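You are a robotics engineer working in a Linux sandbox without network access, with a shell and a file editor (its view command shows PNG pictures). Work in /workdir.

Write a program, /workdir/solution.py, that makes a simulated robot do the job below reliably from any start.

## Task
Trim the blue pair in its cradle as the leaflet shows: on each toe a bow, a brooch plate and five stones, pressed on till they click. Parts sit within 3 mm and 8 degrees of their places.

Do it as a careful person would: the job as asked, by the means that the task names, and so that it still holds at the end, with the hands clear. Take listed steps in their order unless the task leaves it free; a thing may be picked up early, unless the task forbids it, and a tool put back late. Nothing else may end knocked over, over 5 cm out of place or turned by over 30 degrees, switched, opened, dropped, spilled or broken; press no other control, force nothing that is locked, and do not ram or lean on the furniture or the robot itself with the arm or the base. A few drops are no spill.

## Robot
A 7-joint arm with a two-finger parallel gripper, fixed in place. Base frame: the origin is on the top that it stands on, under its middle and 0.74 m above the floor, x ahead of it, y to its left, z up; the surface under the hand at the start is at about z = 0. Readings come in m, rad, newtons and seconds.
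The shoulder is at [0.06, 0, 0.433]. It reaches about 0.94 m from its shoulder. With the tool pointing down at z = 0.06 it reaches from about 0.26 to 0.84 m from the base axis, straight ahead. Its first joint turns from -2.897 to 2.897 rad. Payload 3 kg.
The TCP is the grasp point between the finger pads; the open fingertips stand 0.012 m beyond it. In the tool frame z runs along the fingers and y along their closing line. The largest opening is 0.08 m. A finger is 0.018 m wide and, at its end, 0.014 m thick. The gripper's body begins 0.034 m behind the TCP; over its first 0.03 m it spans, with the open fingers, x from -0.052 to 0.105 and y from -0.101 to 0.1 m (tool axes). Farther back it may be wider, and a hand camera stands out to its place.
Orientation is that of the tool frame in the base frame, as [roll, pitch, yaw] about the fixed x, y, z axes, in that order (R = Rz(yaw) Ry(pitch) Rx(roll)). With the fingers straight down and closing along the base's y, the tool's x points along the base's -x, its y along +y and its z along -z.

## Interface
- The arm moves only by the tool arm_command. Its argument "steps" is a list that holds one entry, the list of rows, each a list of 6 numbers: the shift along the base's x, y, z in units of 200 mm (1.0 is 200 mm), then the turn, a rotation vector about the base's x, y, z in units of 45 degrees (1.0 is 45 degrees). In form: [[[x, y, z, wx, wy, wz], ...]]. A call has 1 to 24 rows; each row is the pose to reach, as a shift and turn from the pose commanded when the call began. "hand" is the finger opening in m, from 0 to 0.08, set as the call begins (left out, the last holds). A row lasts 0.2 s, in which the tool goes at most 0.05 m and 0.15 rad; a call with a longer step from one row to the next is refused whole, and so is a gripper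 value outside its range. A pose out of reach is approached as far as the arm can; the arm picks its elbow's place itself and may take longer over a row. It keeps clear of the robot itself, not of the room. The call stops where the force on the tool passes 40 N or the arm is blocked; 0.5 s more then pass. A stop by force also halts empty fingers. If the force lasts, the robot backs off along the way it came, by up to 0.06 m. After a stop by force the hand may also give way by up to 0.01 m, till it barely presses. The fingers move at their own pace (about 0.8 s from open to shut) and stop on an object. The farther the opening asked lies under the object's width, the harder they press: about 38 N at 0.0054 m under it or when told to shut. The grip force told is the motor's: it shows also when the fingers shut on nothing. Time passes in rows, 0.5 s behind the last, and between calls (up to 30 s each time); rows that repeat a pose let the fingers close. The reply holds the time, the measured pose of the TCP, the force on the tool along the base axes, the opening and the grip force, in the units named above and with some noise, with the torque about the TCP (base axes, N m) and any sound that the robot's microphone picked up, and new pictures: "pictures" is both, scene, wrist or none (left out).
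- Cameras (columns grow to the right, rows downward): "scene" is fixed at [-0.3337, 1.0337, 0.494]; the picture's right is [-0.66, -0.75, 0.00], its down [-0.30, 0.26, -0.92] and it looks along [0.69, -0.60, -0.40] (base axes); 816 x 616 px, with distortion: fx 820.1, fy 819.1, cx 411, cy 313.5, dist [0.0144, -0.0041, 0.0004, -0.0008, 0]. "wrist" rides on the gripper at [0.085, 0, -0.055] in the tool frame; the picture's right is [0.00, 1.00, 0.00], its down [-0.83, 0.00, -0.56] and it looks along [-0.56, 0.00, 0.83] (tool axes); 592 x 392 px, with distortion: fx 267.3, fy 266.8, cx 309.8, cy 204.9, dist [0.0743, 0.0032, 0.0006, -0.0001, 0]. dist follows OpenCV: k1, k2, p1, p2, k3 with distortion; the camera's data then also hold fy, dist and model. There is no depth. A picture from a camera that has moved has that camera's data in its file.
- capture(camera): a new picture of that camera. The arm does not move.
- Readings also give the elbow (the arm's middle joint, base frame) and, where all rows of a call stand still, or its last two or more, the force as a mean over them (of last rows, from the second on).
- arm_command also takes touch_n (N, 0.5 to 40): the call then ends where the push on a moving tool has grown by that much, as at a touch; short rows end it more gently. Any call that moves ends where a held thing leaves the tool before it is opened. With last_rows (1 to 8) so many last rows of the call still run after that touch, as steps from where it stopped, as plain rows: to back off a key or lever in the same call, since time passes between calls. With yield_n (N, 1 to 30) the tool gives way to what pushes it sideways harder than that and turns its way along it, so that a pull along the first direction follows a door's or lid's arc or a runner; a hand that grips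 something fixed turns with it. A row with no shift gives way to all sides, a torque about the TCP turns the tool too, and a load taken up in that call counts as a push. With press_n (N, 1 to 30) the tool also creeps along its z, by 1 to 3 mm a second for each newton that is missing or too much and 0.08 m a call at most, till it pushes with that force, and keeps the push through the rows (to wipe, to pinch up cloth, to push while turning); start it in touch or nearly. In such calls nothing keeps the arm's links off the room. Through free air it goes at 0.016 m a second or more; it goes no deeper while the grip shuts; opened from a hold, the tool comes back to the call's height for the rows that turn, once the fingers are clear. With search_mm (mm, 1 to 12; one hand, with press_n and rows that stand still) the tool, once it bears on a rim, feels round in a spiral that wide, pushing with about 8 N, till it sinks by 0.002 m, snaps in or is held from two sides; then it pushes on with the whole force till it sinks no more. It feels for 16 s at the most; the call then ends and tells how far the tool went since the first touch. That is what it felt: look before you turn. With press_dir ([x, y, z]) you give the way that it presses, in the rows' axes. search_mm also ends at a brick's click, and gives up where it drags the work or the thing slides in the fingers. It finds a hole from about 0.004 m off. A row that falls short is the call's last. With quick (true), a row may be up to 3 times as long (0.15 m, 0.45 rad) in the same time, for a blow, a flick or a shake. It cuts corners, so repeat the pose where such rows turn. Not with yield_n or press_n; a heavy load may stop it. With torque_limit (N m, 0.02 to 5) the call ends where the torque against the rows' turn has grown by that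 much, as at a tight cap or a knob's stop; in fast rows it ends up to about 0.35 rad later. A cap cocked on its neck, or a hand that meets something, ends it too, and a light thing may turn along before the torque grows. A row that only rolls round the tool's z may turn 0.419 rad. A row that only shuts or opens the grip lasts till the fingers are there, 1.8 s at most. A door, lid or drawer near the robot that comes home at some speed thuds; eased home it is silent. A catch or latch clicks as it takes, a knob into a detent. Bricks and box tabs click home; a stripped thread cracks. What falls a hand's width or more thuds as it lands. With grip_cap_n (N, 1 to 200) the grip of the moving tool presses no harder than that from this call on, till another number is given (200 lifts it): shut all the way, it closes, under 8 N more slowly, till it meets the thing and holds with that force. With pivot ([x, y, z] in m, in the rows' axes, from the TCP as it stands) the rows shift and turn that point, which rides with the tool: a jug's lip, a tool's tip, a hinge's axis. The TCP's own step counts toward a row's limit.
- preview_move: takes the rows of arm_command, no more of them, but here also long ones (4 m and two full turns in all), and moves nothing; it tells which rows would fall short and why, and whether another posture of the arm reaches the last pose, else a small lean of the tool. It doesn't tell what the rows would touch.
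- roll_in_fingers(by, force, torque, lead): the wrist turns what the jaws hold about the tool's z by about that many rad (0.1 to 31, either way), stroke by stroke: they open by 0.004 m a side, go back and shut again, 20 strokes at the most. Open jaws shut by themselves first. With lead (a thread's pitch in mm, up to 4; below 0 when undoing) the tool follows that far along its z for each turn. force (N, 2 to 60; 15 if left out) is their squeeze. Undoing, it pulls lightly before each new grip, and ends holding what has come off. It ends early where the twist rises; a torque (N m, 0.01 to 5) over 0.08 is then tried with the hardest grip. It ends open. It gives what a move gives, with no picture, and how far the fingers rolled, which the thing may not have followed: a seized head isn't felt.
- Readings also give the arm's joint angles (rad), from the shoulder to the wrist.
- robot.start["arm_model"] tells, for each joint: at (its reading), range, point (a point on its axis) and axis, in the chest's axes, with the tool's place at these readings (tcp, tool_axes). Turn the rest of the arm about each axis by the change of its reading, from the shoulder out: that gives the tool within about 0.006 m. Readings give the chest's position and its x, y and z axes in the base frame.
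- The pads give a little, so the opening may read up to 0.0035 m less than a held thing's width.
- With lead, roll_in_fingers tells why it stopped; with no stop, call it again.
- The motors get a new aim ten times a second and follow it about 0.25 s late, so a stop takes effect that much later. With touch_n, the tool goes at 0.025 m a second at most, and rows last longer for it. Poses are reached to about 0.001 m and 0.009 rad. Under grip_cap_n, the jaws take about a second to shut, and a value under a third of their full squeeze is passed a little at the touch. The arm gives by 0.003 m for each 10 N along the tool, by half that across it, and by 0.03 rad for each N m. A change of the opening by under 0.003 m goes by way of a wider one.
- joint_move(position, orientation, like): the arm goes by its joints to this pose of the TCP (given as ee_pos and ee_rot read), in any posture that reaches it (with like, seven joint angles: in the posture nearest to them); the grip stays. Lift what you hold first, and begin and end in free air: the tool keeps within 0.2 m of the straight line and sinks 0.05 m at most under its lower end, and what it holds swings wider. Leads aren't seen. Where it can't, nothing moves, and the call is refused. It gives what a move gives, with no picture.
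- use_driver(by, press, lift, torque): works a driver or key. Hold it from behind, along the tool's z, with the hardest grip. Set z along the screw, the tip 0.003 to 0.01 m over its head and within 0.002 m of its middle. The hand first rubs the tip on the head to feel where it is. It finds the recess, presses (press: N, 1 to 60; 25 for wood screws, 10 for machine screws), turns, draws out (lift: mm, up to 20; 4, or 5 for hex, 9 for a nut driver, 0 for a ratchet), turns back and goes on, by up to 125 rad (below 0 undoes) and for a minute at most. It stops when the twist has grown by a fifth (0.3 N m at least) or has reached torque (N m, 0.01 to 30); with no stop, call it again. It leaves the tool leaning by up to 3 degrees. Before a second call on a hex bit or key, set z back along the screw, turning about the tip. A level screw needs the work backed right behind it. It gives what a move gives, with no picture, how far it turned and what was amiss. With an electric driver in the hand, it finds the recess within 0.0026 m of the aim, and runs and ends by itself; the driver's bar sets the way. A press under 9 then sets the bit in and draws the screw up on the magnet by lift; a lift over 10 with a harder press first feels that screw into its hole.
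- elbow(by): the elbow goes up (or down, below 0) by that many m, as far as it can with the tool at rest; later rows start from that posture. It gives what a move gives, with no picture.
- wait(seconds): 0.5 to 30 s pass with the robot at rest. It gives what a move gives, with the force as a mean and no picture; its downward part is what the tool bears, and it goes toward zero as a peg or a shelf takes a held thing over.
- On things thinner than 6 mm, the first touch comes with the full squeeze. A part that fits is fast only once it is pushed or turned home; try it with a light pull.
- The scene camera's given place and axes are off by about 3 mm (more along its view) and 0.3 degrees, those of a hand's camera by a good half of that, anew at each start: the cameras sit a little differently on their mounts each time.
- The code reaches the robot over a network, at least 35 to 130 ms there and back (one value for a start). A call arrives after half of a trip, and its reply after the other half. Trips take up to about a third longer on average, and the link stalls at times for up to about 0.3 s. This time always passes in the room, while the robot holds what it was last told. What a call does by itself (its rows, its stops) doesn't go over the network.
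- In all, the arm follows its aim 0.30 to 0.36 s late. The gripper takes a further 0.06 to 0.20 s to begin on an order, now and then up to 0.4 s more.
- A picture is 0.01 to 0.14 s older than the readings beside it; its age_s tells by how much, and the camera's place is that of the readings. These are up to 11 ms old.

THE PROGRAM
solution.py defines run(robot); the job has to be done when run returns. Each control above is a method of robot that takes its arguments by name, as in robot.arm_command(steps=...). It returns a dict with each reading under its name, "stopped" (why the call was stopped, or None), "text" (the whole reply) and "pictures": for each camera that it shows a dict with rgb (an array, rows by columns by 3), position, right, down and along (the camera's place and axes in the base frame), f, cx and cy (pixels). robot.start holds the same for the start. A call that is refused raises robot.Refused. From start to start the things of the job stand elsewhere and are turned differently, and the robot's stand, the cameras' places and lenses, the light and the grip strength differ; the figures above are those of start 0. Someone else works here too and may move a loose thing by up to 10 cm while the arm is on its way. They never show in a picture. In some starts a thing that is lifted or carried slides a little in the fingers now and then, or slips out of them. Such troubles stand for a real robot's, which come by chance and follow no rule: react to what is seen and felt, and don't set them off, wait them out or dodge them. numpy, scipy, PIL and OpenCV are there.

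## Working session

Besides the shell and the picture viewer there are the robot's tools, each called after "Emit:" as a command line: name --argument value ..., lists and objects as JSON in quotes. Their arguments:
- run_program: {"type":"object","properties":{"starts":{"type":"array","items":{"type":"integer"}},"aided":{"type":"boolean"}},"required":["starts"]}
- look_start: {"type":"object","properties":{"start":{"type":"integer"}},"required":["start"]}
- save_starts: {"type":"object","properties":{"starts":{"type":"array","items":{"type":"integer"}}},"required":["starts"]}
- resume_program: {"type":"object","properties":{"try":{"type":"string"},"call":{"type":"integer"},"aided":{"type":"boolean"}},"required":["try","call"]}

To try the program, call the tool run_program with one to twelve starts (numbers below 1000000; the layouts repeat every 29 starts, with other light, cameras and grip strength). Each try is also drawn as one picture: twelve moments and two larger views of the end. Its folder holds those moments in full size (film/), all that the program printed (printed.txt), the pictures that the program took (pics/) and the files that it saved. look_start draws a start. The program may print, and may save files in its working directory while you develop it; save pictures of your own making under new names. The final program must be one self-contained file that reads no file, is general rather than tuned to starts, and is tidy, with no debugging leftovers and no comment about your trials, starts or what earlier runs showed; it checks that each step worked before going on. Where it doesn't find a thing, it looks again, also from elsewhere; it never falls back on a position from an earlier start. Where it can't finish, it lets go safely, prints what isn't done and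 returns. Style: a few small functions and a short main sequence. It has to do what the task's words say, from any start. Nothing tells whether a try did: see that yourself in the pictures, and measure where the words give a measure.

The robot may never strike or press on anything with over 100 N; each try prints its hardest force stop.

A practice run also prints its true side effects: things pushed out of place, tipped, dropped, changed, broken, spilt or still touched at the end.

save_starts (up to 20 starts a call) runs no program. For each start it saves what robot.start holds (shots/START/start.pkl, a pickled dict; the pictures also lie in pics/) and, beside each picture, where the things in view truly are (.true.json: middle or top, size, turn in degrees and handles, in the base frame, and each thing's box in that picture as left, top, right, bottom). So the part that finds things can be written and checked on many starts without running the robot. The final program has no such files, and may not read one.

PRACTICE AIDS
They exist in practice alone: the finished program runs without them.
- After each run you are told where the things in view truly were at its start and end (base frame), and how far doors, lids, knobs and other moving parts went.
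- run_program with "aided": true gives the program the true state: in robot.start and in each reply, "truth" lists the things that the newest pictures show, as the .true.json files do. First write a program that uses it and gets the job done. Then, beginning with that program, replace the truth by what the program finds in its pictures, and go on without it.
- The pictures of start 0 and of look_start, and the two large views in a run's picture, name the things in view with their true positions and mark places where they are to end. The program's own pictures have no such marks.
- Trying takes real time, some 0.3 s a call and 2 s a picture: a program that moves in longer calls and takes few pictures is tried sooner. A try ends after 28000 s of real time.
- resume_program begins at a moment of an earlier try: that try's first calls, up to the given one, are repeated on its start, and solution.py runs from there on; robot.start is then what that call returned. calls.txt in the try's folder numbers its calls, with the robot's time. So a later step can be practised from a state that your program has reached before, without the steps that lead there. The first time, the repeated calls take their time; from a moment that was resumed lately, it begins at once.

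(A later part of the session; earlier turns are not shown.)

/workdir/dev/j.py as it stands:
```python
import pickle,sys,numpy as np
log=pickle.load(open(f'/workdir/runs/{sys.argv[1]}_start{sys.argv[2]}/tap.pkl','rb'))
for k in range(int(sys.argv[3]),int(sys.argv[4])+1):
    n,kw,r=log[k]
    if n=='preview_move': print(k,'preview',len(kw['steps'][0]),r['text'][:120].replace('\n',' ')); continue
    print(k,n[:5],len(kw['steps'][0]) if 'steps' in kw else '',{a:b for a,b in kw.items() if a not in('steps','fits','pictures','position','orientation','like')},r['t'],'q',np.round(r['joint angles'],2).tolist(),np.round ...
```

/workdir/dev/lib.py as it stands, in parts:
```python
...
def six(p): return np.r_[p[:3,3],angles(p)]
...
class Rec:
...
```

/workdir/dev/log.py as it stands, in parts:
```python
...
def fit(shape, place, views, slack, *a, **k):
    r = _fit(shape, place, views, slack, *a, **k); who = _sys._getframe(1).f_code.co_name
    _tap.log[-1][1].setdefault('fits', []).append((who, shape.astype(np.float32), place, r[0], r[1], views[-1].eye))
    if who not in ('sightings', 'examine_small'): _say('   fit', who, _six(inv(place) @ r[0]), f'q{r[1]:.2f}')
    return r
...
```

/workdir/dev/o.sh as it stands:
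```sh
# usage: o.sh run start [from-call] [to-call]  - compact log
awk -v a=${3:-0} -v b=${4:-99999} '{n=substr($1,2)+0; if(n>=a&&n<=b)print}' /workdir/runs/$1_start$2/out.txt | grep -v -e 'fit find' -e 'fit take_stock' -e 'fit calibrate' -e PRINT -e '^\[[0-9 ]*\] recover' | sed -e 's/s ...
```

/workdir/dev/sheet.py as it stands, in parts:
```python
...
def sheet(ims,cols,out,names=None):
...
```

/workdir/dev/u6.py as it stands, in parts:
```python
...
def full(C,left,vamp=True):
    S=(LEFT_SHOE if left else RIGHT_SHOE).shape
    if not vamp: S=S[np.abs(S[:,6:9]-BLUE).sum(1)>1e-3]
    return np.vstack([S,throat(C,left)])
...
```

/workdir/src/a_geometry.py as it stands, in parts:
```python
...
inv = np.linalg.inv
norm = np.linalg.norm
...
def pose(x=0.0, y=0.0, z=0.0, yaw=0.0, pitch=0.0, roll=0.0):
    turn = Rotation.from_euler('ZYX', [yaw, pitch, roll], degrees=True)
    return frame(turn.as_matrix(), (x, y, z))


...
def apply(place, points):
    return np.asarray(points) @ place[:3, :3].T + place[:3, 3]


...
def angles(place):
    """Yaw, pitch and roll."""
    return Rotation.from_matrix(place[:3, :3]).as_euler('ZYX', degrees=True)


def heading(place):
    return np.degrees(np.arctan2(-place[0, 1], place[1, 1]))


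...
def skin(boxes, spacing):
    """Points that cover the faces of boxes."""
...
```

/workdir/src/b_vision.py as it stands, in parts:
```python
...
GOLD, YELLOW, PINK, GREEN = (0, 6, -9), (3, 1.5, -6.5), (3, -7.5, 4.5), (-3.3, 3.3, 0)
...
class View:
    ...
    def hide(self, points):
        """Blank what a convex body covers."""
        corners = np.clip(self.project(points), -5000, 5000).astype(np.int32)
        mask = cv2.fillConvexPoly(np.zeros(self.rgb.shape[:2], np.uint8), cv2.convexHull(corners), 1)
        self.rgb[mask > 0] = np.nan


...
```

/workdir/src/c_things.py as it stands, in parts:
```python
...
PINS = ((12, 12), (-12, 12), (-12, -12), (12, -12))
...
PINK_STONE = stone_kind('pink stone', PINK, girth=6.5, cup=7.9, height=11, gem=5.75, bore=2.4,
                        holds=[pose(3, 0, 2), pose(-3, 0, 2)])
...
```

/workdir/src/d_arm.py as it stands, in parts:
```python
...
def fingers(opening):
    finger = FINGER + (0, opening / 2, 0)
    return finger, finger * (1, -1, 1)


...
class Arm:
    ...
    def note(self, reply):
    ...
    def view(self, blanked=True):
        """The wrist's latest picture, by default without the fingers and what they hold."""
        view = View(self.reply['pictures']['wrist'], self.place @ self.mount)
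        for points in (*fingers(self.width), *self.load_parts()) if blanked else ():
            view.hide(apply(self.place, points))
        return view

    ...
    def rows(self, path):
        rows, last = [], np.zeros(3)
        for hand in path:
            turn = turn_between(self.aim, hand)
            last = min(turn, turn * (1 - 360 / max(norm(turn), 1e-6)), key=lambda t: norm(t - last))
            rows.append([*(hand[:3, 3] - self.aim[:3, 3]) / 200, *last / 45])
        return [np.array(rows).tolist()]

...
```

View /workdir/v/a.png

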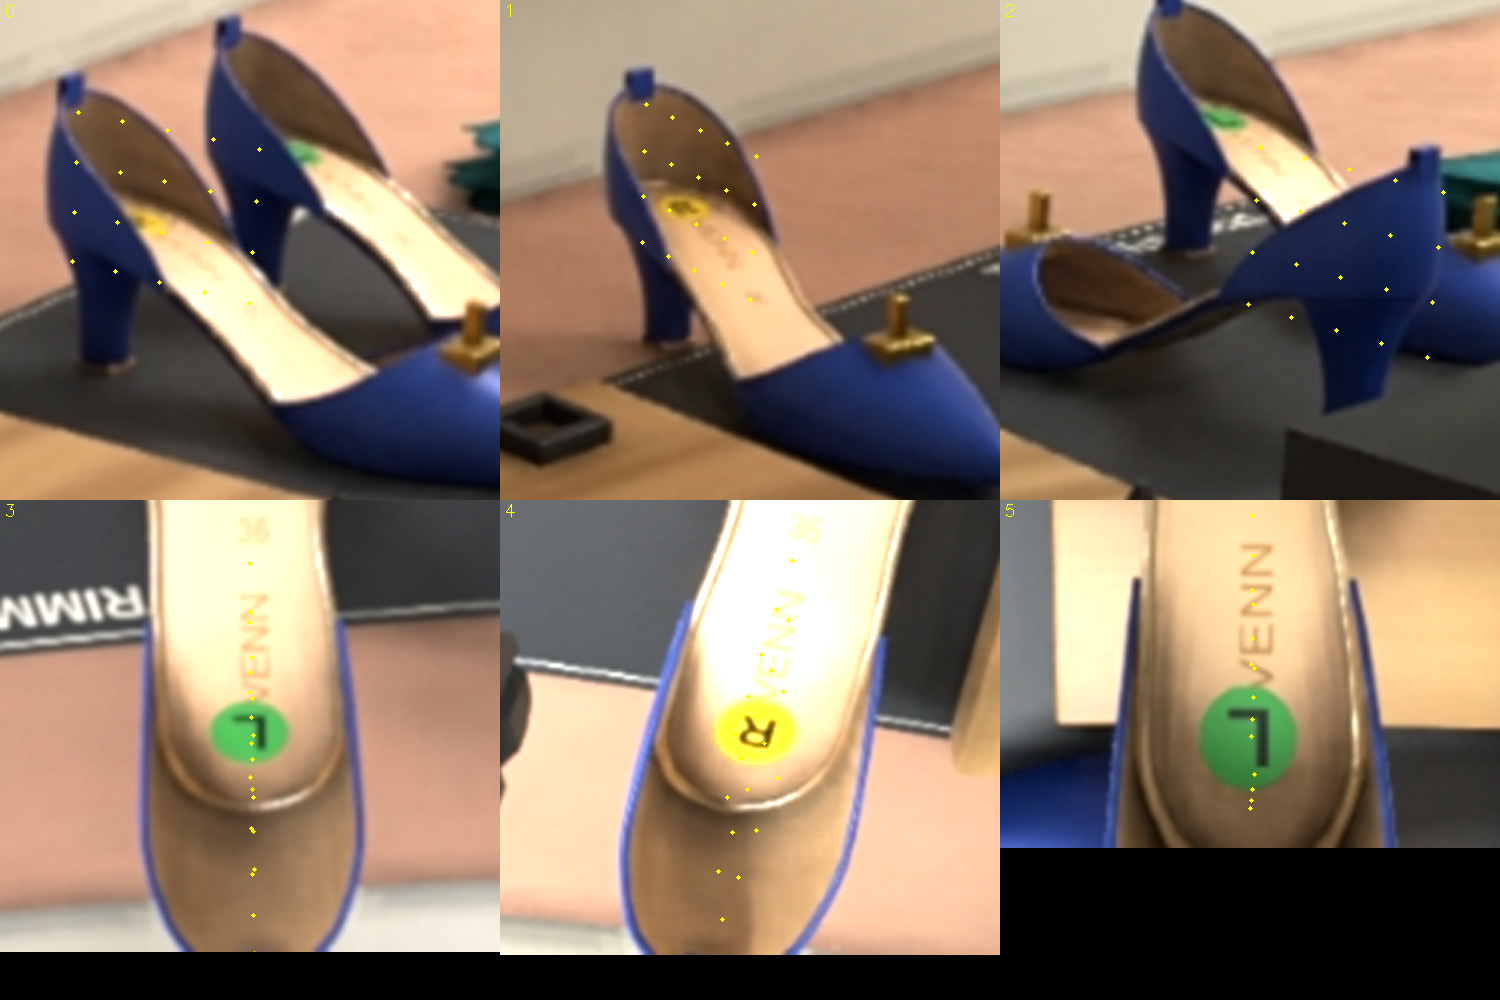

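```bash
cd /workdir && W=200 sh dev/o.sh 021 34 196 300 | grep -v -e take_stock -e "examine_small"; 
```

```text
[196 489]    fit verify_trimming [-0.0,-1.3,0.0,-0.0,0.0,0.0] q0.95
[196 489] verify_trimming [0.0,1.3,6.0,180.0,0.0,0.0] 
[196 489] do_step DONE brooch plate on the right shoe 
[198 492]    fit check_host [0.3,0.1,0.0,-0.1,0.0,0.0] q0.93
[200 496] sightings [('pink ',[252.4,447.6,14.5],0,2.0)] 
[200 496] locate ('pink stone',[252.4,447.6,9.0,-0.0,0.0,0.0]) 
[204 504]    fit see_load [0.1,0.5,1.3,0.0,0.0,-0.0] q1.00
[205 506] pick ([-1.1,-4.2,14.3,75.0,-0.0,0.0],'w',12.5,'polar',[67.0,484.0,48.0,8.0,0.0,0.0],'grip',33.1) (2s)
[208 510]    fit see_load [0.2,-0.1,-0.1,0.0,0.0,0.0] q1.00
[210 513]     . touch [] z 98.8 F [0.0,-0.2,1.1] w 0.0125
[211 515]     .  ['heard: snap'] z 94.5 F [0.6,-1.1,5.2] w 0.0125
[214 519] seat ([302.8,202.6,81.1,178.7,0.0,0.0],'hand',[299.5,199.4,94.3,43.8,-0.1,0.1],'twist',-1) 
[215 521]    fit verify_trimming [0.1,0.4,0.0,0.0,0.0,0.0] q1.00
[215 521] verify_trimming [12.0,12.0,3.0,150.0,0.0,0.0] 
[215 521] do_step DONE pink stone on the left shoe (5s)
[217 524]    fit check_host [-0.0,0.3,0.0,-2.1,0.0,0.0] q0.89
[219 528] sightings [('pink ',[205.3,475.4,14.5],0,2.0),('centr',[174.0,444.9,18.5],0,1.43)] 
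[219 528] locate ('pink stone',[205.3,475.4,9.0,-0.0,0.0,0.0]) 
[225 539]    fit see_load [0.2,0.4,1.5,0.0,0.0,0.0] q1.00
[226 541] pick ([1.4,2.5,13.8,60.0,0.3,0.0],'w',12.2,'polar',[73.0,500.0,47.0,-13.0,0.0,-0.0],'grip',32.7) (3s)
[229 546]    fit see_load [-0.1,-0.0,-0.1,0.0,0.0,-0.0] q0.97
[232 551]     . touch [] z 98.5 F [-0.5,0.1,0.7] w 0.0121
[233 553]     .  [] z 97.5 F [0.3,0.8,3.9] w 0.0121
[234 555]     .  [] z 94.6 F [-2.2,3.8,20.4] w 0.0121
[235 557]     .  [] z 94.6 F [-2.4,2.7,20.9] w 0.0121
[235 557] SETBACK in seat the pink stone did not go home
[240 563]    fit check_host [-1.6,0.5,0.0,1.4,0.0,0.0] q0.82
[243 566]    fit see_load [-0.4,-0.0,0.6,-0.0,0.0,-0.0] q0.58
[245 569]     . touch [] z 98.0 F [0.0,0.5,0.3] w 0.0121
[246 571]     .  [] z 95.3 F [-0.6,1.3,0.9] w 0.0121
[247 573]     .  [] z 94.5 F [-1.3,1.7,3.5] w 0.0121
[248 575]     .  [] z 92.4 F [-0.5,-2.4,19.4] w 0.012
[249 577]     .  [] z 92.4 F [-0.5,-0.8,19.8] w 0.012
[249 577] SETBACK in seat the pink stone did not go home
[255 590]     . touch [] z 21.4 F [-0.1,1.1,0.2] w 0.012
[258 595] set_down [241.6,438.2,61.9,-0.3,0.0,0.0] (3s)
[266 636]    fit check_host [0.0,0.2,0.0,-2.3,0.0,0.0] q0.86
[268 640] sightings [('pink ',[236.9,440.9,14.5],0,2.0)] 
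[268 640] locate ('pink stone',[236.9,440.9,9.0,-0.0,0.0,0.0]) 
[274 652]    fit see_load [0.1,0.5,1.1,0.0,0.0,0.0] q0.92
[275 654] pick ([1.2,2.2,14.1,60.0,-0.2,-0.0],'w',12.2,'polar',[68.0,478.0,48.0,-8.0,-0.0,0.0],'grip',33.0) (3s)
[278 660]    fit see_load [-0.0,-0.1,-0.1,0.0,0.0,-0.0] q0.97
[279 662]     . touch ['heard: snap'] z 94.8 F [-0.7,0.3,0.3] w 0.0122
[281 665] seat ([327.7,200.4,81.1,175.8,0.0,0.0],'hand',[329.9,198.7,94.9,-34.2,-0.2,-0.0],'twist',-48) 
[282 667]    fit verify_trimming [0.1,0.3,0.0,0.0,0.0,0.0] q1.00
[282 667] verify_trimming [-12.0,12.0,3.0,90.0,0.0,0.0] 
[282 667] do_step DONE pink stone on the left shoe (38s)
[284 670]    fit check_host [-0.0,-0.0,0.0,0.6,0.0,0.0] q0.87
[286 674] sightings [('pink ',[404.8,439.7,14.5],0,2.0)] 
[286 674] locate ('pink stone',[404.8,439.7,9.0,0.0,0.0,0.0]) 
[292 686]     . stopped in row 1: the force on the tool passed its limit at 40 N (the  [] z 22.1 F [-0.9,-1.1,0.1] w 0.0259
[293 688] SETBACK in pick the fingers did not close on the pink stone
[297 695]     joint_move [0.634,-0.147,0.276,2.522,0.054,0.759,-0.826] [0.881,-0.141,0.028,2.522,0.002,0.759,-0.785]
```

```bash
cd /workdir && W=200 sh dev/o.sh 021 54 160 290 | grep -v -e take_stock -e "examine_small"; 
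```

```text
[161 361]    fit see_load [0.6,-0.1,-0.7,0.1,0.3,0.1] q0.81
[162 363]     . touch [] z 87.5 F [-0.2,0.3,0.0] w 0.0364
[164 366] seat ([316.3,275.3,78.0,-179.5,0.0,0.0],'hand',[316.0,276.3,87.5,90.7,0.0,-0.1],'twist',104) 
[165 368]    fit verify_trimming [-1.5,-0.8,0.0,0.1,0.0,0.0] q0.96
[165 368] verify_trimming [0.8,-1.5,6.0,90.1,0.0,0.0] 
[165 368] do_step DONE brooch plate on the right shoe 
[168 371]    fit check_host [-0.4,-0.1,0.0,-0.2,0.0,0.0] q0.89
[170 376] sightings [('pink ',[329.1,401.5,14.5],0,2.0),('pink ',[366.6,359.9,14.5],0,1.4)] 
[170 376] locate ('pink stone',[329.1,401.5,9.0,-0.0,0.0,0.0]) 
[171 0]     preview would fall short: row 10,11,12,13 (row 10: joint 3,7 at its end (1 is at the shoulder); short by
[173 384]     elbow [-0.33,-0.67,1.356,2.457,0.791,1.019,-1.358] [0.471,-0.171,0.59,2.512,0.133,0.778,-0.881]
[174 386]     joint_move [0.471,-0.171,0.59,2.512,0.133,0.778,-0.881] [1.059,-0.143,0.0,2.513,-0.002,0.771,-0.78]
[178 396]    fit see_load [-0.1,0.6,0.9,0.0,0.0,-0.0] q1.00
[179 398] pick ([1.5,2.5,13.4,-120.0,-0.2,0.0],'w',12.0,'polar',[56.0,486.0,48.0,184.0,-0.0,0.0],'grip',42.8) (2s)
[182 404]    fit see_load [0.1,0.1,0.0,-0.0,0.0,-0.0] q1.00
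[185 409]     . touch ['heard: snap'] z 93.8 F [-0.3,0.0,0.7] w 0.012
[187 412] seat ([329.4,154.0,81.0,-90.3,0.0,0.0],'hand',[332.2,152.7,93.8,149.7,0.0,0.2],'twist',125) 
[188 414]    fit verify_trimming [-0.1,-0.5,0.0,0.0,0.0,0.0] q1.00
[188 414] verify_trimming [12.0,12.0,3.0,0.0,0.0,0.0] 
[188 414] do_step DONE pink stone on the left shoe (5s)
[191 418]    fit check_host [-0.1,-0.2,0.0,0.1,0.0,0.0] q0.90
[193 422] sightings [('pink ',[236.0,452.0,14.5],0,2.0),('pink ',[262.3,480.4,14.5],0,2.0)] 
[193 422] locate ('pink stone',[236.0,452.0,9.0,-0.0,0.0,0.0]) 
[198 433]    fit see_load [0.0,0.8,0.9,0.0,0.0,0.0] q0.97
[199 435] pick ([-2.9,0.8,13.6,165.0,-0.0,0.0],'w',12.0,'polar',[69.0,486.0,48.0,96.0,-0.0,-0.0],'grip',43.1) (3s)
[202 441]    fit see_load [0.1,-0.0,-0.2,0.0,0.0,-0.0] q1.00
[204 444]     . touch [] z 98.2 F [0.0,0.6,1.2] w 0.012
[205 446]     .  [] z 96.9 F [0.1,0.0,5.7] w 0.012
[206 448]     .  [] z 95.9 F [-1.7,-0.2,18.9] w 0.0121
[206 448] SETBACK in seat the pink stone did not go home
[212 456]    fit check_host [-0.3,-0.0,0.0,0.1,0.0,0.0] q0.88
[215 460]    fit see_load [0.1,0.0,0.0,-0.0,0.0,-0.0] q1.00
[218 465]     . touch [] z 97.7 F [0.6,0.3,1.2] w 0.0121
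[219 467]     .  [] z 96.8 F [-0.4,-0.6,5.6] w 0.0121
[220 469]     .  [] z 95.9 F [-2.3,-0.9,18.6] w 0.012
[220 469] SETBACK in seat the pink stone did not go home
[226 482]     . touch [] z 22.2 F [0.0,0.1,1.2] w 0.012
[229 487] set_down [202.1,436.3,61.4,120.0,0.0,0.2] (3s)
[238 527]    fit check_host [-0.2,1.8,0.0,-1.1,0.0,0.0] q0.85
[240 532] sightings [('pink ',[366.5,361.9,14.5],0,2.0)] 
[240 532] locate ('pink stone',[366.5,361.9,9.0,-0.0,0.0,0.0]) 
[244 541]    fit see_load [-0.0,0.7,1.1,-0.0,0.0,-0.0] q1.00
[245 543] pick ([0.0,2.2,14.7,90.0,0.0,0.0],'w',11.7,'polar',[50.0,477.0,48.0,40.0,0.0,-0.0],'grip',43.2) (3s)
[248 547]    fit see_load [0.1,-0.0,-0.1,-0.0,0.0,0.0] q1.00
[250 551]     . touch ['heard: snap'] z 95.5 F [0.7,-0.1,0.1] w 0.0117
[252 554] seat ([331.3,178.4,81.0,-91.1,0.0,0.0],'hand',[332.5,178.2,95.4,44.0,0.3,0.2],'twist',39) 
[253 556]    fit verify_trimming [0.3,-1.2,0.0,0.0,0.0,0.0] q1.00
[253 556] verify_trimming [-12.0,12.0,3.0,45.0,0.0,0.0] 
[253 556] do_step DONE pink stone on the left shoe (35s)
[255 559]    fit check_host [1.4,-0.8,0.0,0.9,0.0,0.0] q0.85
[257 563] sightings [] 
[257 563] SETBACK in locate no pink stone was found
[261 570]     joint_move [1.379,-0.148,-0.059,2.527,-0.017,0.757,-0.766] [1.29,-0.147,0.031,2.525,0.002,0.759,-0.78]
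[270 610]    fit check_host [-0.1,1.0,0.0,-0.2,0.0,0.0] q0.81
[272 615] sightings [('pink ',[176.0,482.7,14.5],0,2.0)] 
[272 615] locate ('pink stone',[176.0,482.7,9.0,-0.0,0.0,0.0]) 
[277 625]    fit see_load [0.0,0.7,1.0,0.0,0.0,-0.0] q1.00
[278 627] pick ([-2.0,-2.0,15.8,45.0,-0.1,0.0],'w',12.1,'polar',[76.0,493.0,50.0,-32.0,-0.0,-0.0],'grip',42.7) (3s)
[281 632]    fit see_load [0.1,-0.0,-0.2,-0.0,0.0,0.0] q1.00
[283 636]     . touch [] z 100.9 F [0.4,-0.3,0.4] w 0.0121
[284 638]     .  [] z 99.7 F [0.0,-0.3,3.0] w 0.0121
[285 640]     .  [] z 97.3 F [-1.0,-0.5,16.1] w 0.0121
[286 642]     .  [] z 96.9 F [0.4,0.6,19.9] w 0.0121
[286 642] SETBACK in seat the pink stone did not go home
```

```bash
cd /workdir && python3 dev/j.py 021 34 286 294; python3 dev/j.py 021 34 28 37;  cat > /tmp/p.py <<'E'
import sys; sys.path.insert(0,'/workdir/dev')
from x1 import *
ims=[];names=[]
for run,ks in (('021_start34',(286,292)),('021_start32',(27,35)),('021_start30',(308,)),('021_start44',(221,))):
    r=Rec(run)
    for k in ks:
        v=r.view(k); ims.append(np.clip(v.rgb*1.3,0,255).astype(np.uint8)); names.append(f'{run[-2:]} {k}')
        print(run,k,six(v.hand),[(t['name'][:5],np.round(1000*np.array(t['centre'])).tolist(),t.get('tilt')) for t in r.log[k][2]['truth'] if 'stone' in t['name'] and norm(1000*np.array(t['centre'][:2])-v.hand[:2,3])<110], r.log[k][2]['stopped'])
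sheet(ims,3,'v/a.png',names)
E
python3 /tmp/p.py
```

```text
286 arm_c 16 {'hand': 0.08} 674.3 q [0.88, 0.82, 0.02, 1.92, -0.02, 0.41, 0.13] [435.3, 469.9, 62.4] F [-0.3, -1.1, 0.5] w 0.0794  
287 preview 5 every row is in reach
288 arm_c 7 {'hand': 0.028} 680.5 q [0.84, 0.81, 0.05, 2.04, -0.12, 0.29, -0.06] [408.4, 441.8, 38.7] F [-0.5, 0.2, 0.3] w 0.0285  
289 arm_c 3 {} 681.9 q [0.84, 0.82, 0.05, 2.04, -0.12, 0.29, -0.06] [407.1, 442.6, 36.7] F [0.5, -0.1, -0.8] w 0.0285  
290 arm_c 3 {} 683.3 q [0.84, 0.82, 0.05, 2.04, -0.12, 0.29, -0.05] [406.0, 442.5, 35.6] F [-0.7, 0.8, -0.4] w 0.0285  
291 arm_c 4 {'touch_n': 4} 684.9 q [0.85, 0.86, 0.04, 2.02, -0.13, 0.27, -0.05] [405.8, 441.7, 21.3] F [1.6, 1.1, 1.3] w 0.0285  
292 arm_c 2 {'hand': 0.0} 685.7 q [0.85, 0.86, 0.04, 2.02, -0.13, 0.27, -0.05] [404.8, 440.4, 22.1] F [-0.9, -1.1, 0.1] w 0.0259 stopped in row 1:  
293 arm_c 2 {'hand': 0.028} 688.0 q [0.85, 0.86, 0.04, 2.02, -0.13, 0.26, -0.05] [405.4, 441.3, 21.2] F [0.4, 0.4, 0.2] w 0.0278  
294 arm_c 2 {} 689.2 q [0.85, 0.86, 0.04, 2.02, -0.13, 0.26, -0.05] [405.3, 441.3, 21.2] F [0.0, 0.1, 0.1] w 0.0278  
28 preview 14 would fall short: row 11, 12, 13, 14 (row 11: joint 3, 7 at its end (1 is at the shoulder); short by 0.017 m and 0.07 ra
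29 preview 23 every row is in reach
30 preview 22 every row is in reach
31 arm_c 24 {'hand': 0.028} 142.6 q [-1.52, -1.2, 2.4, 1.87, 1.81, 0.4, -0.9] [503.6, 410.9, 38.2] F [-0.2, 0.9, 0.1] w 0.0284  
32 arm_c 3 {} 144.0 q [-1.51, -1.2, 2.4, 1.87, 1.81, 0.4, -0.9] [502.3, 411.0, 40.0] F [0.2, -0.3, -0.5] w 0.0284  
33 arm_c 3 {} 145.4 q [-1.51, -1.2, 2.4, 1.88, 1.85, 0.4, -0.93] [502.1, 409.3, 39.1] F [0.3, 0.0, -0.1] w 0.0284  
34 arm_c 4 {'touch_n': 4} 147.1 q [-1.52, -1.22, 2.4, 1.86, 1.87, 0.4, -0.94] [501.6, 408.8, 28.8] F [0.4, 0.5, 0.6] w 0.0284 stopped in row 4:  
35 arm_c 2 {} 148.3 q [-1.51, -1.22, 2.4, 1.86, 1.87, 0.4, -0.95] [501.5, 408.8, 28.8] F [3.9, 0.9, -0.5] w 0.0285  
36 arm_c 3 {} 149.7 q [-1.51, -1.22, 2.4, 1.86, 1.87, 0.4, -0.95] [501.4, 408.8, 28.8] F [2.3, 1.1, -0.3] w 0.0285  
37 arm_c 2 {} 150.9 q [-1.51, -1.22, 2.4, 1.86, 1.87, 0.4, -0.95] [501.4, 408.8, 28.8] F [2.7, 0.6, -0.8] w 0.0285  
021_start34 286 [435.3 469.9  62.4  44.7   0.1   0.1] [('pink ', [452.0, 448.0, 15.0], 0), ('pink ', [405.0, 439.0, 15.0], 0), ('pink ', [444.0, 543.0, 15.0], 0)] None
021_start34 292 [404.8 440.4  22.1  60.1   0.1  -0. ] [('pink ', [452.0, 448.0, 15.0], 0), ('pink ', [404.0, 440.0, 15.0], 0), ('pink ', [444.0, 543.0, 15.0], 0)] stopped in row 1: the force on the tool passed its limit at 40 N (the readings are from after the stop); the commanded pose is now the measured one
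021_start32 27 [282.9  40.2  52.9  30.   12.    0.1] [] None
021_start32 35 [231.   11.5  40.7 149.8 -14.6   0.4] [] stopped in row 1: the force on the tool passed its limit at 42 N (the readings are from after the stop); the commanded pose is now the measured one
021_start30 308 [161.5 616.3  32.4   0.3   0.2  -0.1] [] None
021_start44 221 [482.5 287.4  14.8 135.    0.1   0.2] [('pink ', [428.0, 237.0, 6.0], 0)] None
```

View /workdir/v/a.png

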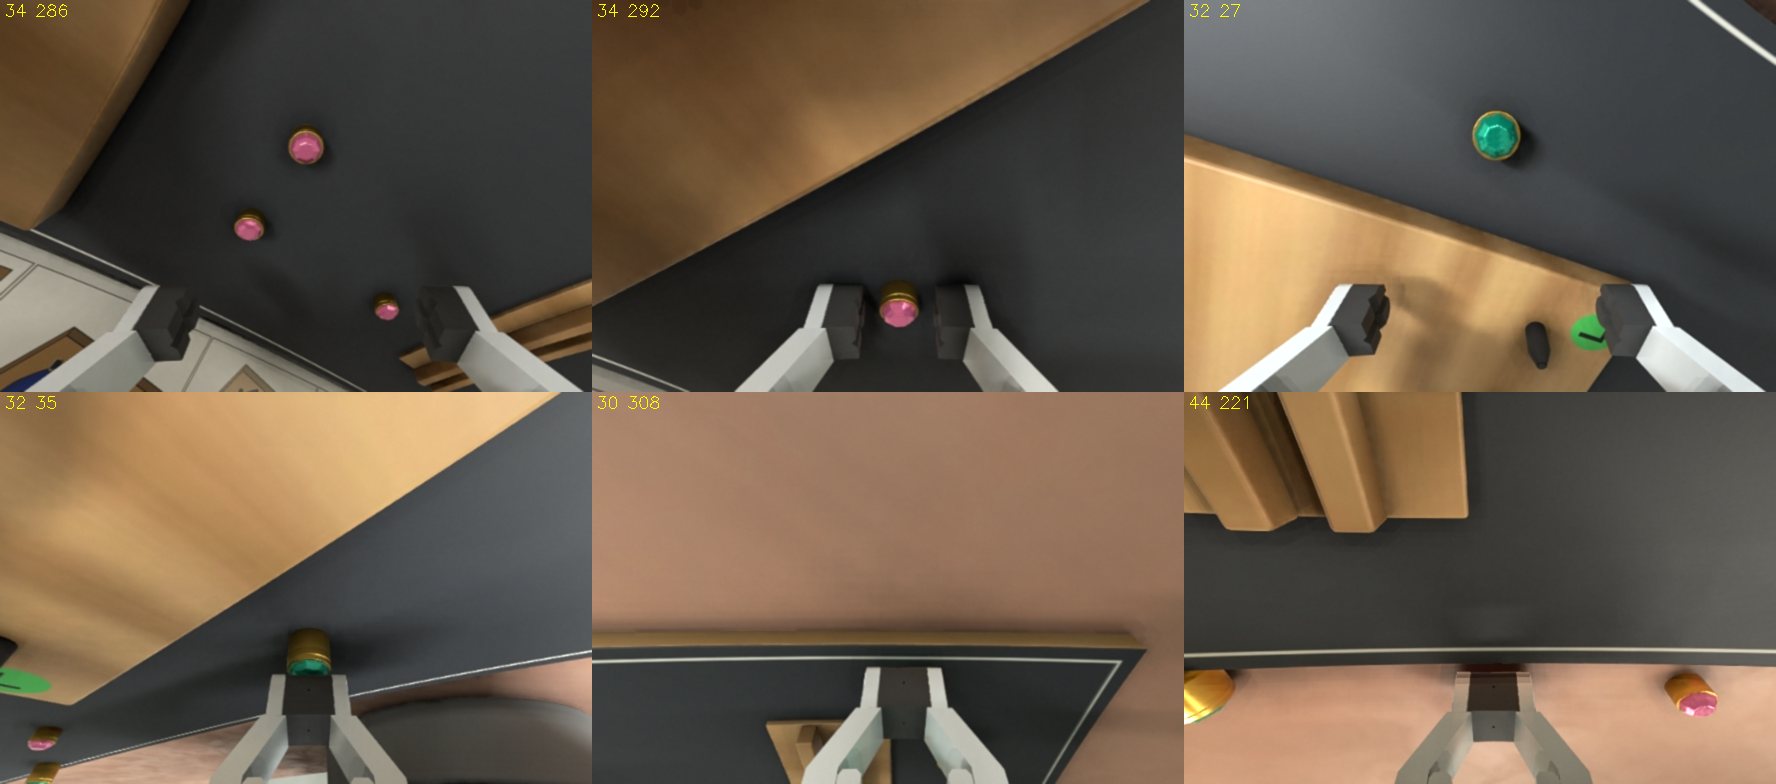

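```bash
cd /workdir && cat > dev/y1.py <<'E'
import sys,re,glob,ast
# seating sequences: heights above the planned seat
for f in sorted(sum([glob.glob(f'/workdir/runs/{a}*/out.txt') for a in sys.argv[1:]],[])):
    seq=[];out=[];kind=None
    for l in open(f):
        m=re.search(r"locate \('(.*?)'",l)
        if m: kind=m[1]
        if '] pick (' in l or 'SLID' in l:
            g=ast.literal_eval(re.search(r"\[([-\d., ]+)\]",l[l.index('('):])[0]); 
        if 'fit see_load' in l: seq=[]
        m=re.search(r"\] +\. .* z ([\d.]+) F \[.*, ([-\d.]+)\]",l)
        if m: seq.append((float(m[1]),float(m[2]),'snap' in l))
        if ('] seat (' in l or 'did not go' in l) and kind:
            z0={'pink stone':81,'centre stone':81,'bow':72,'brooch plate':78}.get(kind,27)+g[2]
            out.append(kind[0]+('!' if 'SETB' in l else '')+':'+'>'.join(f"{z-z0:.1f}"+('*' if c else '')+(f'({F:.0f})' if F>7 else '') for z,F,c in seq))
    print(f.split('/')[-2][-2:],' '.join(out))
E
python3 dev/y1.py 021
```

```text
30 l:7.7>7.9>2.4 r:7.2>2.7 b:-0.2 b:14.3>4.3>0.5>0.5 b:-0.3 b:0.3 p:0.0* p:-0.3* p:-0.1* p:-0.4* p:0.1* p:-0.7* p:0.2* p:-0.2* c:0.2* c:0.1*
32 l:3.7>0.5
34 l:10.2>7.6>1.4 r:7.1>0.3 b:-0.4 b:15.0>14.0>-0.3 b:-0.4 b:8.4>-0.2>-0.2 p:3.5>-0.8* p!:3.7>2.7>-0.2(20)>-0.2(21) p:3.7>2.7>-0.2(20)>-0.2(21) p!:3.2>0.5>-0.3>-2.4(19)>-2.4(20) p:3.2>0.5>-0.3>-2.4(19)>-2.4(20) p:-0.3* p:-0.2* p:-0.3* p:-0.7* p!:3.7>2.5>0.6(20)>0.2(20) p:3.7>2.5>0.6(20)>0.2(20) p:-0.5* p!:3.7>3.0>-2.2(14)>-3.4(21) p:3.7>3.0>-2.2(14)>-3.4(21) p!:4.1>1.4>1.1>-0.9(20)>-0.9(19) p:4.1>1.4>1.1>-0.9(20)>-0.9(19) p:-0.1* p:3.7>-0.6* c:4.4>-0.2* c:5.1>0.4*>1.2
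36 l:-0.1 r:0.0 b:-0.1 b:-0.2 b:7.9>3.7>-0.3>-0.3 b:-0.5 p:-0.5* p:-0.6* p:-0.4* p:0.1* p:-0.3* p:-0.6* p:-0.4* p:0.0* c:4.5>0.2*>0.2 c:0.4*
42 
44 l:0.1 r:0.3 b:14.4>8.9>1.1>0.0 b:13.7>7.0>-0.2>-0.3(7) b:-0.2 b:6.9>3.8>-0.6>-1.4 p:-0.5* p:-0.7* p:0.1* p:-0.4* p:-0.5* p:-0.4* p:0.3* p:-0.2* c:0.1* c:0.1*
46 
53 l:0.3 r:0.4 b:-0.1 b:-0.1 b:7.7>0.0>-0.3 b:8.3>3.0>-0.4>-0.4 p:-0.3* p:0.0* p:-0.3* p:-0.5* p:-0.2* p:0.1* p:-0.3* p:0.4* c:0.0* c:4.5>0.8*
54 l:0.2 r:-0.1 b:13.9>12.5>-0.1 b:14.3>7.6>-0.1>-0.1 b:8.4>7.1>0.4 b:-0.3 p:-0.6* p!:3.6>2.3>1.3(19) p:3.6>2.3>1.3(19) p!:3.1>2.2>1.3(19) p:3.1>2.2>1.3(19) p:-0.2* p!:4.1>2.9>0.5(16)>0.1(20) p:4.1>2.9>0.5(16)>0.1(20) p!:3.7>3.0>1.5(20)>0.8(18) p:3.7>3.0>1.5(20)>0.8(18) p:3.7>2.7>-1.8*(19) p:3.3>-0.8* p!:3.8>2.7>-0.2(17)>-0.9(20) p:3.8>2.7>-0.2(17)>-0.9(20) p!:0.5>0.3>-0.4(19) p:0.5>0.3>-0.4(19) p:-0.5* p:3.0>-0.4* p:-0.2* p:4.0>0.9>-0.6* c:0.7* c:6.1>1.2*
57 
```

```bash
cd /workdir && cat > dev/y2.py <<'E'
import sys,re; sys.path.insert(0,'/workdir/dev')
from x1 import *
for run in sys.argv[1:]:
    r=Rec(run); L=r.log; print(run)
    host=None; bias=None
    for k,l in enumerate(L):
        for x in l[1].get('fits',[]):
            if x[0]=='check_host' and abs(x[3][2,3]-78)<2: host=(x[1].astype(float),x[3],k,x[5])
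            if x[0]=='see_load' and len(x[1])==len(PINK_STONE.shape) and abs(x[1][0,6:9]-PINK).sum()<1e-3:
                v=r.view(k); v.eye=x[5]
                cen=lambda P: apply(P,x[1][:,:3].mean(0).astype(float))-(0,0,7.9)
                if v.hand[2,3]<60:
                    model=apply(inv(v.hand),cen(x[2])); seen=apply(inv(v.hand),cen(x[3])); continue
                j=k+1
                while 'touch_n' not in L[j][1]: j+=1
                r.arm.note(r.full(L[j][2])); H=r.arm.place; ok='snap' in L[j][2]['text']; ok2='snap' in L[j+1][2]['text']
                for pts in fingers(r.arm.width): v.hide(apply(v.hand,pts))
                v.hide(apply(pose(*apply(v.hand,model)),skin(PINK_STONE.solid,3)))
                P2,q=fit(host[0],host[1],[v],(2,2,0,4),3)
                def miss(P,s):
                    p=apply(H,s); pins=apply(P,np.c_[PINS,[3]*4]); d=p-pins[np.argmin(norm(pins-p,axis=1))]; return (d@H[:3,:3])[:2]
                eye=(inv(v.hand)@v.eye)[:3,3]; ray=seen+(0,0,7.9)-eye; lev=seen+ray*(model[2]-seen[2])/ray[2]
                T=[t for t in L[k][2]['truth'] if 'plate' in t['name']]; c=min((1000*np.array(t['centre']) for t in T),key=lambda c:norm(c-host[1][:3,3]),default=np.zeros(3))
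                print(k,'OK' if ok else 'ok' if ok2 else 'XX','model',miss(host[1],model),'| hover+seen',miss(P2,lev),f'q{q:.2f}','| bias',(lev-model)[:2],'plate-true',(host[1][:3,3]-c)[:2],(P2[:3,3]-c)[:2],'yaw',round(heading(H)),round(angles(inv(host[1])@P2)[0],1))
E
python3 -W ignore dev/y2.py 021_start34 021_start54 021_start36 021_start44 021_start53 021_start30
```

```text
021_start34
208 ok model [-1.  1.] | hover+seen [0.  2.2] q0.43 | bias [2.1 0.5] plate-true [-0.9  0.3] [0.1 0.8] yaw 44 1.3
229 XX model [-1.5  1.1] | hover+seen [-0.6  1.3] q0.85 | bias [2.3 0.4] plate-true [ 0.1 -0. ] [ 1.2 -0.7] yaw -33 0.3
243 XX model [ 0.7 -0.8] | hover+seen [ 2.3 -0.2] q0.86 | bias [2.3 0.4] plate-true [0.7 0.4] [ 1.1 -0.1] yaw -32 -0.1
278 OK model [ 0.2 -0.2] | hover+seen [0.9 0.6] q0.85 | bias [1.6 0.5] plate-true [0.6 0.2] [ 1.2 -0.5] yaw -34 0.2
315 OK model [-0.2 -0.1] | hover+seen [1.  0.1] q0.88 | bias [1.2 0.5] plate-true [0.7 0.6] [0.5 0.9] yaw 41 -0.2
334 OK model [0.4 0.2] | hover+seen [0.1 0.7] q0.52 | bias [1.8 0.4] plate-true [0.1 0.6] [ 1.4 -0.9] yaw -49 0.0
349 OK model [1.2 0.3] | hover+seen [ 3.3 -0. ] q0.36 | bias [2.3 0.2] plate-true [1.  0.5] [1.1 1.1] yaw 30 -0.4
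367 XX model [-0.8  1.1] | hover+seen [0.3 1.8] q0.86 | bias [1.8 0.5] plate-true [0.6 0.6] [1.1 0.1] yaw -29 0.1
378 OK model [-1.1 -0.1] | hover+seen [0.1 0.2] q0.84 | bias [1.8 0.5] plate-true [0.3 0.5] [0.9 0.4] yaw -29 -0.0
396 XX model [ 1.6 -0.6] | hover+seen [ 3.9 -0.8] q0.85 | bias [2.9 0.4] plate-true [0.9 0.4] [0.6 1.2] yaw 61 -0.1
409 XX model [1.3 0. ] | hover+seen [3.7 0.5] q0.87 | bias [2.9 0.4] plate-true [-0.3  0.8] [0.1 1.2] yaw 44 0.0
411 XX model [1.3 0. ] | hover+seen [3.3 0.7] q0.86 | bias [2.9 0.4] plate-true [-0.3  0.8] [0.5 1.2] yaw 44 0.1
443 OK model [ 0.9 -0.2] | hover+seen [ 1.9 -0. ] q0.87 | bias [1.7 0.4] plate-true [0.6 0.8] [1.  1.4] yaw 47 0.1
460 ok model [-0.7  1.2] | hover+seen [0.5 0.4] q0.82 | bias [1.8 0.4] plate-true [0.2 0.1] [-1.  -0.2] yaw 135 0.0
021_start54
182 OK model [-0.1 -0.3] | hover+seen [ 0.4 -0.3] q0.36 | bias [1.2 0.6] plate-true [-0.5  0. ] [-1.3 -0.1] yaw 150 -0.7
202 XX model [0.7 1. ] | hover+seen [0.9 1.9] q0.89 | bias [1.3 0.8] plate-true [-0.7  0.2] [-0.   1.1] yaw 60 0.1
215 XX model [-0.3  1.4] | hover+seen [0.1 2.6] q0.87 | bias [1.3 0.8] plate-true [-0.8  0.5] [-0.   1.1] yaw 60 0.0
248 OK model [-1.3 -0. ] | hover+seen [0.3 0.1] q0.88 | bias [1.5 0.8] plate-true [1.1 0.7] [0.6 1.1] yaw 44 0.0
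281 XX model [0.6 1.3] | hover+seen [0.8 2.5] q0.48 | bias [1.5 0.7] plate-true [1.2 0.4] [ 2.1 -0.8] yaw -31 -0.1
315 XX model [-0.3  0.9] | hover+seen [-0.  2.] q0.48 | bias [1.1 0.6] plate-true [0.8 0.9] [1.2 0.1] yaw -30 -0.1
330 XX model [-1.3  0.5] | hover+seen [-1.3  1.2] q0.40 | bias [1.1 0.6] plate-true [0.8 1. ] [1.7 0.3] yaw -29 -0.2
353 ok model [ 0.3 -0.8] | hover+seen [ 2.2 -0.8] q0.52 | bias [2.4 0.6] plate-true [1.1 0.1] [0.9 0.9] yaw 47 0.3
373 XX model [-0.1  0.1] | hover+seen [-0.6  0.7] q0.87 | bias [0.9 0.7] plate-true [0.1 0.8] [1.4 0.2] yaw -29 0.0
384 XX model [ 0.6 -0.6] | hover+seen [ 1.  -0.2] q0.87 | bias [0.9 0.7] plate-true [ 1.  -0.2] [ 1.6 -0.3] yaw -44 -0.1
386 XX model [ 0.6 -0.6] | hover+seen [0.9 0. ] q0.91 | bias [0.9 0.7] plate-true [ 1.  -0.2] [ 1.5 -0.5] yaw -44 -0.2
420 OK model [0.3 0.7] | hover+seen [ 0.4 -0.4] q0.50 | bias [0.7 0.7] plate-true [0.3 0.2] [-1.3  0.8] yaw 105 -1.3
439 ok model [-0.4  0.3] | hover+seen [1.8 1.1] q0.89 | bias [2.7 0.6] plate-true [0.  0.4] [0.6 0.5] yaw 45 0.0
458 OK model [ 1.2 -0.2] | hover+seen [0.8 0.5] q0.48 | bias [1.1 0.7] plate-true [0.5 0.4] [ 1.7 -0.4] yaw -29 -0.1
568 XX model [1.1 0.2] | hover+seen [2. 1.] q0.56 | bias [1.6 0.6] plate-true [0.3 0.9] [1.  1.2] yaw 45 0.0
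021_start36
178 OK model [ 0.2 -0.4] | hover+seen [ 1.3 -0.6] q0.43 | bias [1.9 0.2] plate-true [-0.8  0.2] [-1.4  0.3] yaw 150 -0.9
196 OK model [0.2 0.1] | hover+seen [1.1 0.6] q0.89 | bias [1.9 0.1] plate-true [-0.   0.7] [0.7 1.3] yaw 61 0.0
215 OK model [ 0.4 -0.1] | hover+seen [ 1.8 -0.5] q0.86 | bias [1.9 0.2] plate-true [-0.2  0.8] [-1.1  0.7] yaw 136 -0.1
235 OK model [1.  0.1] | hover+seen [-0.7  0.9] q0.70 | bias [-0.5  0.2] plate-true [-0.9  0.3] [0.4 0.8] yaw 46 0.3
251 OK model [-0.8 -0.4] | hover+seen [ 0.5 -0.4] q0.43 | bias [2.6 0.5] plate-true [-0.4  0.6] [-1.6  1. ] yaw 151 -0.7
269 OK model [-0.4  0.2] | hover+seen [0.1 0.1] q0.35 | bias [1.6 0.1] plate-true [-0.7 -0.4] [-1.1 -1.4] yaw -131 0.8
290 OK model [ 0.4 -0.1] | hover+seen [0.9 0.3] q0.85 | bias [1.4 0.3] plate-true [ 0.1 -0.6] [-0.6 -0.1] yaw 154 -0.0
305 OK model [ 0.7 -0.3] | hover+seen [ 1.4 -1. ] q0.80 | bias [1.2 0.2] plate-true [-0.4 -0.4] [-0.1 -1.4] yaw -131 -0.1
021_start44
173 OK model [ 0.5 -0.1] | hover+seen [0.9 0.4] q0.92 | bias [1.  0.4] plate-true [-0.   0.6] [0.6 0.7] yaw 23 0.1
190 OK model [-0.2  0.3] | hover+seen [1.  0.2] q0.79 | bias [1.6 0.6] plate-true [0.3 0.9] [-0.5  1. ] yaw 113 -0.2
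208 OK model [0.2 0.3] | hover+seen [0.7 1.2] q0.62 | bias [1.9 0.4] plate-true [-0.2  0.7] [1.3 0.5] yaw 8 0.2
246 OK model [-0.2 -0.2] | hover+seen [0.5 0.6] q0.87 | bias [1.2 0.5] plate-true [ 1.  -0.6] [ 0.8 -1.3] yaw -83 -0.2
261 OK model [ 0.6 -0.3] | hover+seen [ 1.6 -0.1] q0.86 | bias [1.3 0.4] plate-true [0.2 0.4] [0.4 0.6] yaw -5 -0.1
278 OK model [ 0.3 -0.2] | hover+seen [0.2 0.3] q0.25 | bias [1.4 0.5] plate-true [0.1 0.6] [ 0.6 -0.8] yaw -65 -0.3
294 OK model [ 0.1 -0.1] | hover+seen [-0.3 -0.1] q0.67 | bias [0.7 0.5] plate-true [0.4 0.3] [1.4 1.1] yaw 10 0.2
312 OK model [0.  0.4] | hover+seen [0.6 1. ] q0.82 | bias [2.  0.5] plate-true [0.4 0.8] [ 0.5 -0.6] yaw -80 0.0
021_start53
210 OK model [ 0.4 -0.7] | hover+seen [ 0.6 -0.5] q0.39 | bias [1.4 0.6] plate-true [-0.8  0.3] [0.6 0.2] yaw -30 0.1
227 OK model [-0.   0.1] | hover+seen [ 1.  -0.3] q0.28 | bias [1.4 0.6] plate-true [ 1.  -0.1] [0.8 0.8] yaw 45 -0.9
243 OK model [0.4 0.2] | hover+seen [0.5 0.5] q0.88 | bias [1.2 0.6] plate-true [-0.1  0.8] [0.8 0.2] yaw -45 0.1
262 OK model [ 0.1 -0.4] | hover+seen [ 1.  -0.8] q0.86 | bias [0.9 0.7] plate-true [0.4 0.3] [-0.4  1.1] yaw 47 -0.1
279 OK model [0.  0.1] | hover+seen [0.6 0.5] q0.61 | bias [2.1 0.6] plate-true [0.1 1.1] [ 1.  -0.2] yaw -45 -1.9
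296 OK model [-0.9 -0. ] | hover+seen [0.7 0.2] q0.28 | bias [2.2 0.8] plate-true [0.8 0.7] [1.  1.4] yaw 44 -0.5
313 OK model [ 0.7 -0.2] | hover+seen [1.  0.7] q0.86 | bias [1.2 0.7] plate-true [-0.3  1. ] [0.4 0.3] yaw -31 0.1
330 OK model [0.1 0.3] | hover+seen [ 0.9 -0.1] q0.87 | bias [0.9 0.6] plate-true [0.3 0.5] [-0.4  1.3] yaw 45 -0.1
021_start30
184 OK model [-0.3  0.4] | hover+seen [1.2 0.2] q0.86 | bias [ 1.8 -0. ] plate-true [-0.2  0.7] [-0.7  0.9] yaw 131 -0.1
200 OK model [ 0.4 -0.2] | hover+seen [0.5 0.5] q0.28 | bias [1.7 0. ] plate-true [-0.1 -0.1] [1.5 0.6] yaw 40 0.7
215 OK model [ 0.1 -0.2] | hover+seen [0.3 0.1] q0.89 | bias [ 1.  -0.1] plate-true [-0.1  0.1] [ 0.4 -0.7] yaw -36 -0.1
230 OK model [0.5 0.1] | hover+seen [ 1.3 -0.3] q0.84 | bias [ 1.2 -0.1] plate-true [0.7 0.2] [0.9 0.6] yaw 39 0.1
246 OK model [-0.3 -0.3] | hover+seen [ 0.8 -0.2] q0.46 | bias [ 2.1 -0.2] plate-true [0.6 0.6] [1.5 0.9] yaw 27 0.4
261 OK model [0.6 0.1] | hover+seen [1.8 0.3] q0.87 | bias [ 1.8 -0.1] plate-true [0.  0.2] [ 0.5 -0.3] yaw -32 -0.0
277 OK model [-0.5  0.2] | hover+seen [-0.  -0.4] q0.88 | bias [1.2 0. ] plate-true [ 0.3 -0.9] [0.4 0.1] yaw 43 -0.2
293 OK model [-0.5  0.4] | hover+seen [-0.9  0.8] q0.53 | bias [ 1.2 -0.1] plate-true [-0.1  0.2] [ 0.6 -1.4] yaw -48 -0.5
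295 OK model [-0.5  0.4] | hover+seen [-1.  1.] q0.53 | bias [ 1.2 -0.1] plate-true [-0.1  0.2] [ 0.5 -1.5] yaw -48 -0.4
```

```bash
cd /workdir && cat > dev/y3.py <<'E'
import sys,re; sys.path.insert(0,'/workdir/dev')
from x1 import *
np.set_printoptions(precision=1)
for run in sys.argv[1:]:
    r=Rec(run); L=r.log; prev=None; rows=[]; cmd=None; E=[]
    for k,l in enumerate(L):
        if 'ee_pos' not in l[2]: continue
        p=1000*np.array(l[2]['ee_pos']); q=np.array(l[2]['joint angles'])
        if l[0]=='arm_command' and cmd is not None:
            d=200*np.array(l[1]['steps'][0][-1][:3]); cmd=cmd+d
            if l[2]['stopped'] or 'out of reach' in l[2]['text']: cmd=p.copy(); base=k
            elif 'press_n' in l[1]: cmd=None
            else: rows.append((k,norm(d),d,p-prev,p-cmd,q))
        elif l[0] in('joint_move','start') or (l[0]=='arm_command' and l[2]['stopped']): cmd=p.copy()
        prev=p
    small=[x for x in rows if 0.05<x[1]<2.5]; big=[x for x in rows if x[1]>30]
    print(run,'n',len(small),'err after big moves rms',np.sqrt(np.mean([x[4]**2 for x in big],0)).round(2).tolist(),'after small',np.sqrt(np.mean([x[4]**2 for x in small],0)).round(2).tolist())
    if run[-2:] in('34',):
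        for x in rows:
            if 28<x[0]<35 or 205<x[0]<235 or 286<x[0]<294 or 365<x[0]<369: print('  ',x[0],'cmd',x[2],'moved',x[3],'err',x[4],np.round(x[5],3).tolist())
E
python3 -W ignore dev/y3.py 021_start34 021_start54 021_start36 021_start44 021_start53 021_start30 021_start57
```

```text
021_start34 n 23 err after big moves rms [1.03, 1.04, 0.94] after small [0.83, 0.98, 0.65]
   31 cmd [ 32.5 -31.7 -23.8] moved [ 33.8 -30.9 -25.2] err [ 1.7  1.2 -1.3] [-1.515, -1.201, 2.398, 1.868, 1.81, 0.405, -0.897]
   32 cmd [-1.  -0.6  0.6] moved [-1.3  0.1  1.8] err [ 1.4  1.9 -0.2] [-1.51, -1.196, 2.395, 1.874, 1.808, 0.405, -0.899]
   33 cmd [-0.2 -0.6 -0.5] moved [-0.2 -1.7 -0.9] err [ 1.4  0.8 -0.6] [-1.511, -1.197, 2.398, 1.876, 1.847, 0.401, -0.93]
   288 cmd [-29.  -27.6 -25.7] moved [-26.9 -28.1 -23.7] err [-0.9 -0.3  2. ] [0.84, 0.813, 0.049, 2.039, -0.122, 0.293, -0.059]
   289 cmd [-2.1  0.5 -2. ] moved [-1.3  0.8 -2. ] err [-0.1  0.   2. ] [0.841, 0.82, 0.049, 2.035, -0.122, 0.29, -0.056]
   290 cmd [-0.5 -0.2  0. ] moved [-1.1 -0.1 -1.1] err [-0.7  0.1  0.9] [0.843, 0.82, 0.049, 2.037, -0.122, 0.286, -0.054]
   291 cmd [  0.1  -0.  -13.1] moved [ -0.2  -0.8 -14.3] err [-1.  -0.7 -0.3] [0.846, 0.859, 0.044, 2.018, -0.126, 0.267, -0.052]
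   293 cmd [0. 0. 0.] moved [ 0.6  0.9 -0.9] err [ 0.6  0.9 -0.9] [0.846, 0.857, 0.044, 2.021, -0.126, 0.265, -0.052]
   367 cmd [  24.7 -379.2   57.3] moved [  25.  -378.5   56.1] err [ 0.7 -1.   1.2] [0.948, 0.428, -0.054, 2.606, 0.164, 0.115, 1.246]
021_start54 n 29 err after big moves rms [1.25, 1.06, 1.0] after small [0.91, 0.95, 0.8]
021_start36 n 18 err after big moves rms [0.7, 0.63, 0.82] after small [0.79, 0.61, 0.73]
021_start44 n 6 err after big moves rms [0.51, 0.45, 0.42] after small [0.39, 0.45, 0.55]
021_start53 n 13 err after big moves rms [0.76, 0.7, 0.8] after small [0.53, 0.64, 0.62]
021_start30 n 13 err after big moves rms [0.53, 0.51, 0.58] after small [0.47, 0.45, 0.5]
021_start57 n 30 err after big moves rms [1.07, 1.13, 1.08] after small [1.06, 1.05, 0.72]
```

```bash
cd /workdir && cat >> dev/y3.py <<'E'
    Z=[x for x in rows if x[1]<0.01]; print('    zero-cmd moves',len(Z),[round(norm(x[3]),1) for x in Z][:40])
    for j in range(7):
        d=np.abs(np.diff([x[5][j] for x in rows])); d=d[(d>0.0005)&(d<0.02)]
        if j in(0,1,3): print('    q',j+1,np.unique(np.round(d*1000).astype(int),return_counts=True))
E
python3 -W ignore dev/y3.py 021_start54 021_start44 | cut -c1-260
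```

```text
021_start54 n 29 err after big moves rms [1.25, 1.06, 1.0] after small [0.91, 0.95, 0.8]
    zero-cmd moves 48 [np.float64(0.4), np.float64(0.2), np.float64(0.1), np.float64(0.2), np.float64(0.3), np.float64(0.2), np.float64(0.1), np.float64(0.2), np.float64(0.0), np.float64(0.4), np.float64(0.3), np.float64(0.0), np.float64(0.6), np.float64(0.1),
    q 1 (array([ 1,  2,  3,  4,  6,  7,  8,  9, 10, 11, 14, 15, 16, 17, 18, 19]), array([ 2, 21,  5,  3,  5,  9,  1,  5,  1,  1,  3,  1,  3,  3,  1,  1]))
    q 2 (array([ 1,  2,  3,  4,  5,  6,  7,  9, 14, 15, 16, 17, 19]), array([ 6, 18,  5,  4,  3,  3,  2,  1,  2,  1,  1,  1,  1]))
    q 4 (array([ 1,  2,  3,  4,  5,  6,  7,  8, 11, 12, 13, 14, 17, 18, 19]), array([ 6, 11,  2,  3,  5,  3,  4,  2,  1,  1,  1,  1,  1,  1,  3]))
021_start44 n 6 err after big moves rms [0.51, 0.45, 0.42] after small [0.39, 0.45, 0.55]
    zero-cmd moves 45 [np.float64(0.1), np.float64(0.9), np.float64(0.1), np.float64(0.1), np.float64(0.2), np.float64(0.1), np.float64(0.0), np.float64(0.0), np.float64(0.1), np.float64(0.1), np.float64(0.1), np.float64(0.9), np.float64(0.1), np.float64(0.0),
    q 1 (array([ 1,  2,  3,  4,  5,  6,  7,  8,  9, 12, 14, 16, 17]), array([6, 6, 3, 2, 1, 3, 2, 3, 1, 1, 2, 4, 2]))
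    q 2 (array([ 2,  3,  4,  6,  7,  8, 10, 11, 13, 14, 19]), array([4, 1, 1, 2, 1, 1, 1, 1, 1, 1, 1]))
    q 4 (array([ 1,  2,  3,  4,  8,  9, 14, 16, 17, 18]), array([2, 5, 3, 2, 1, 1, 1, 3, 2, 1]))
```

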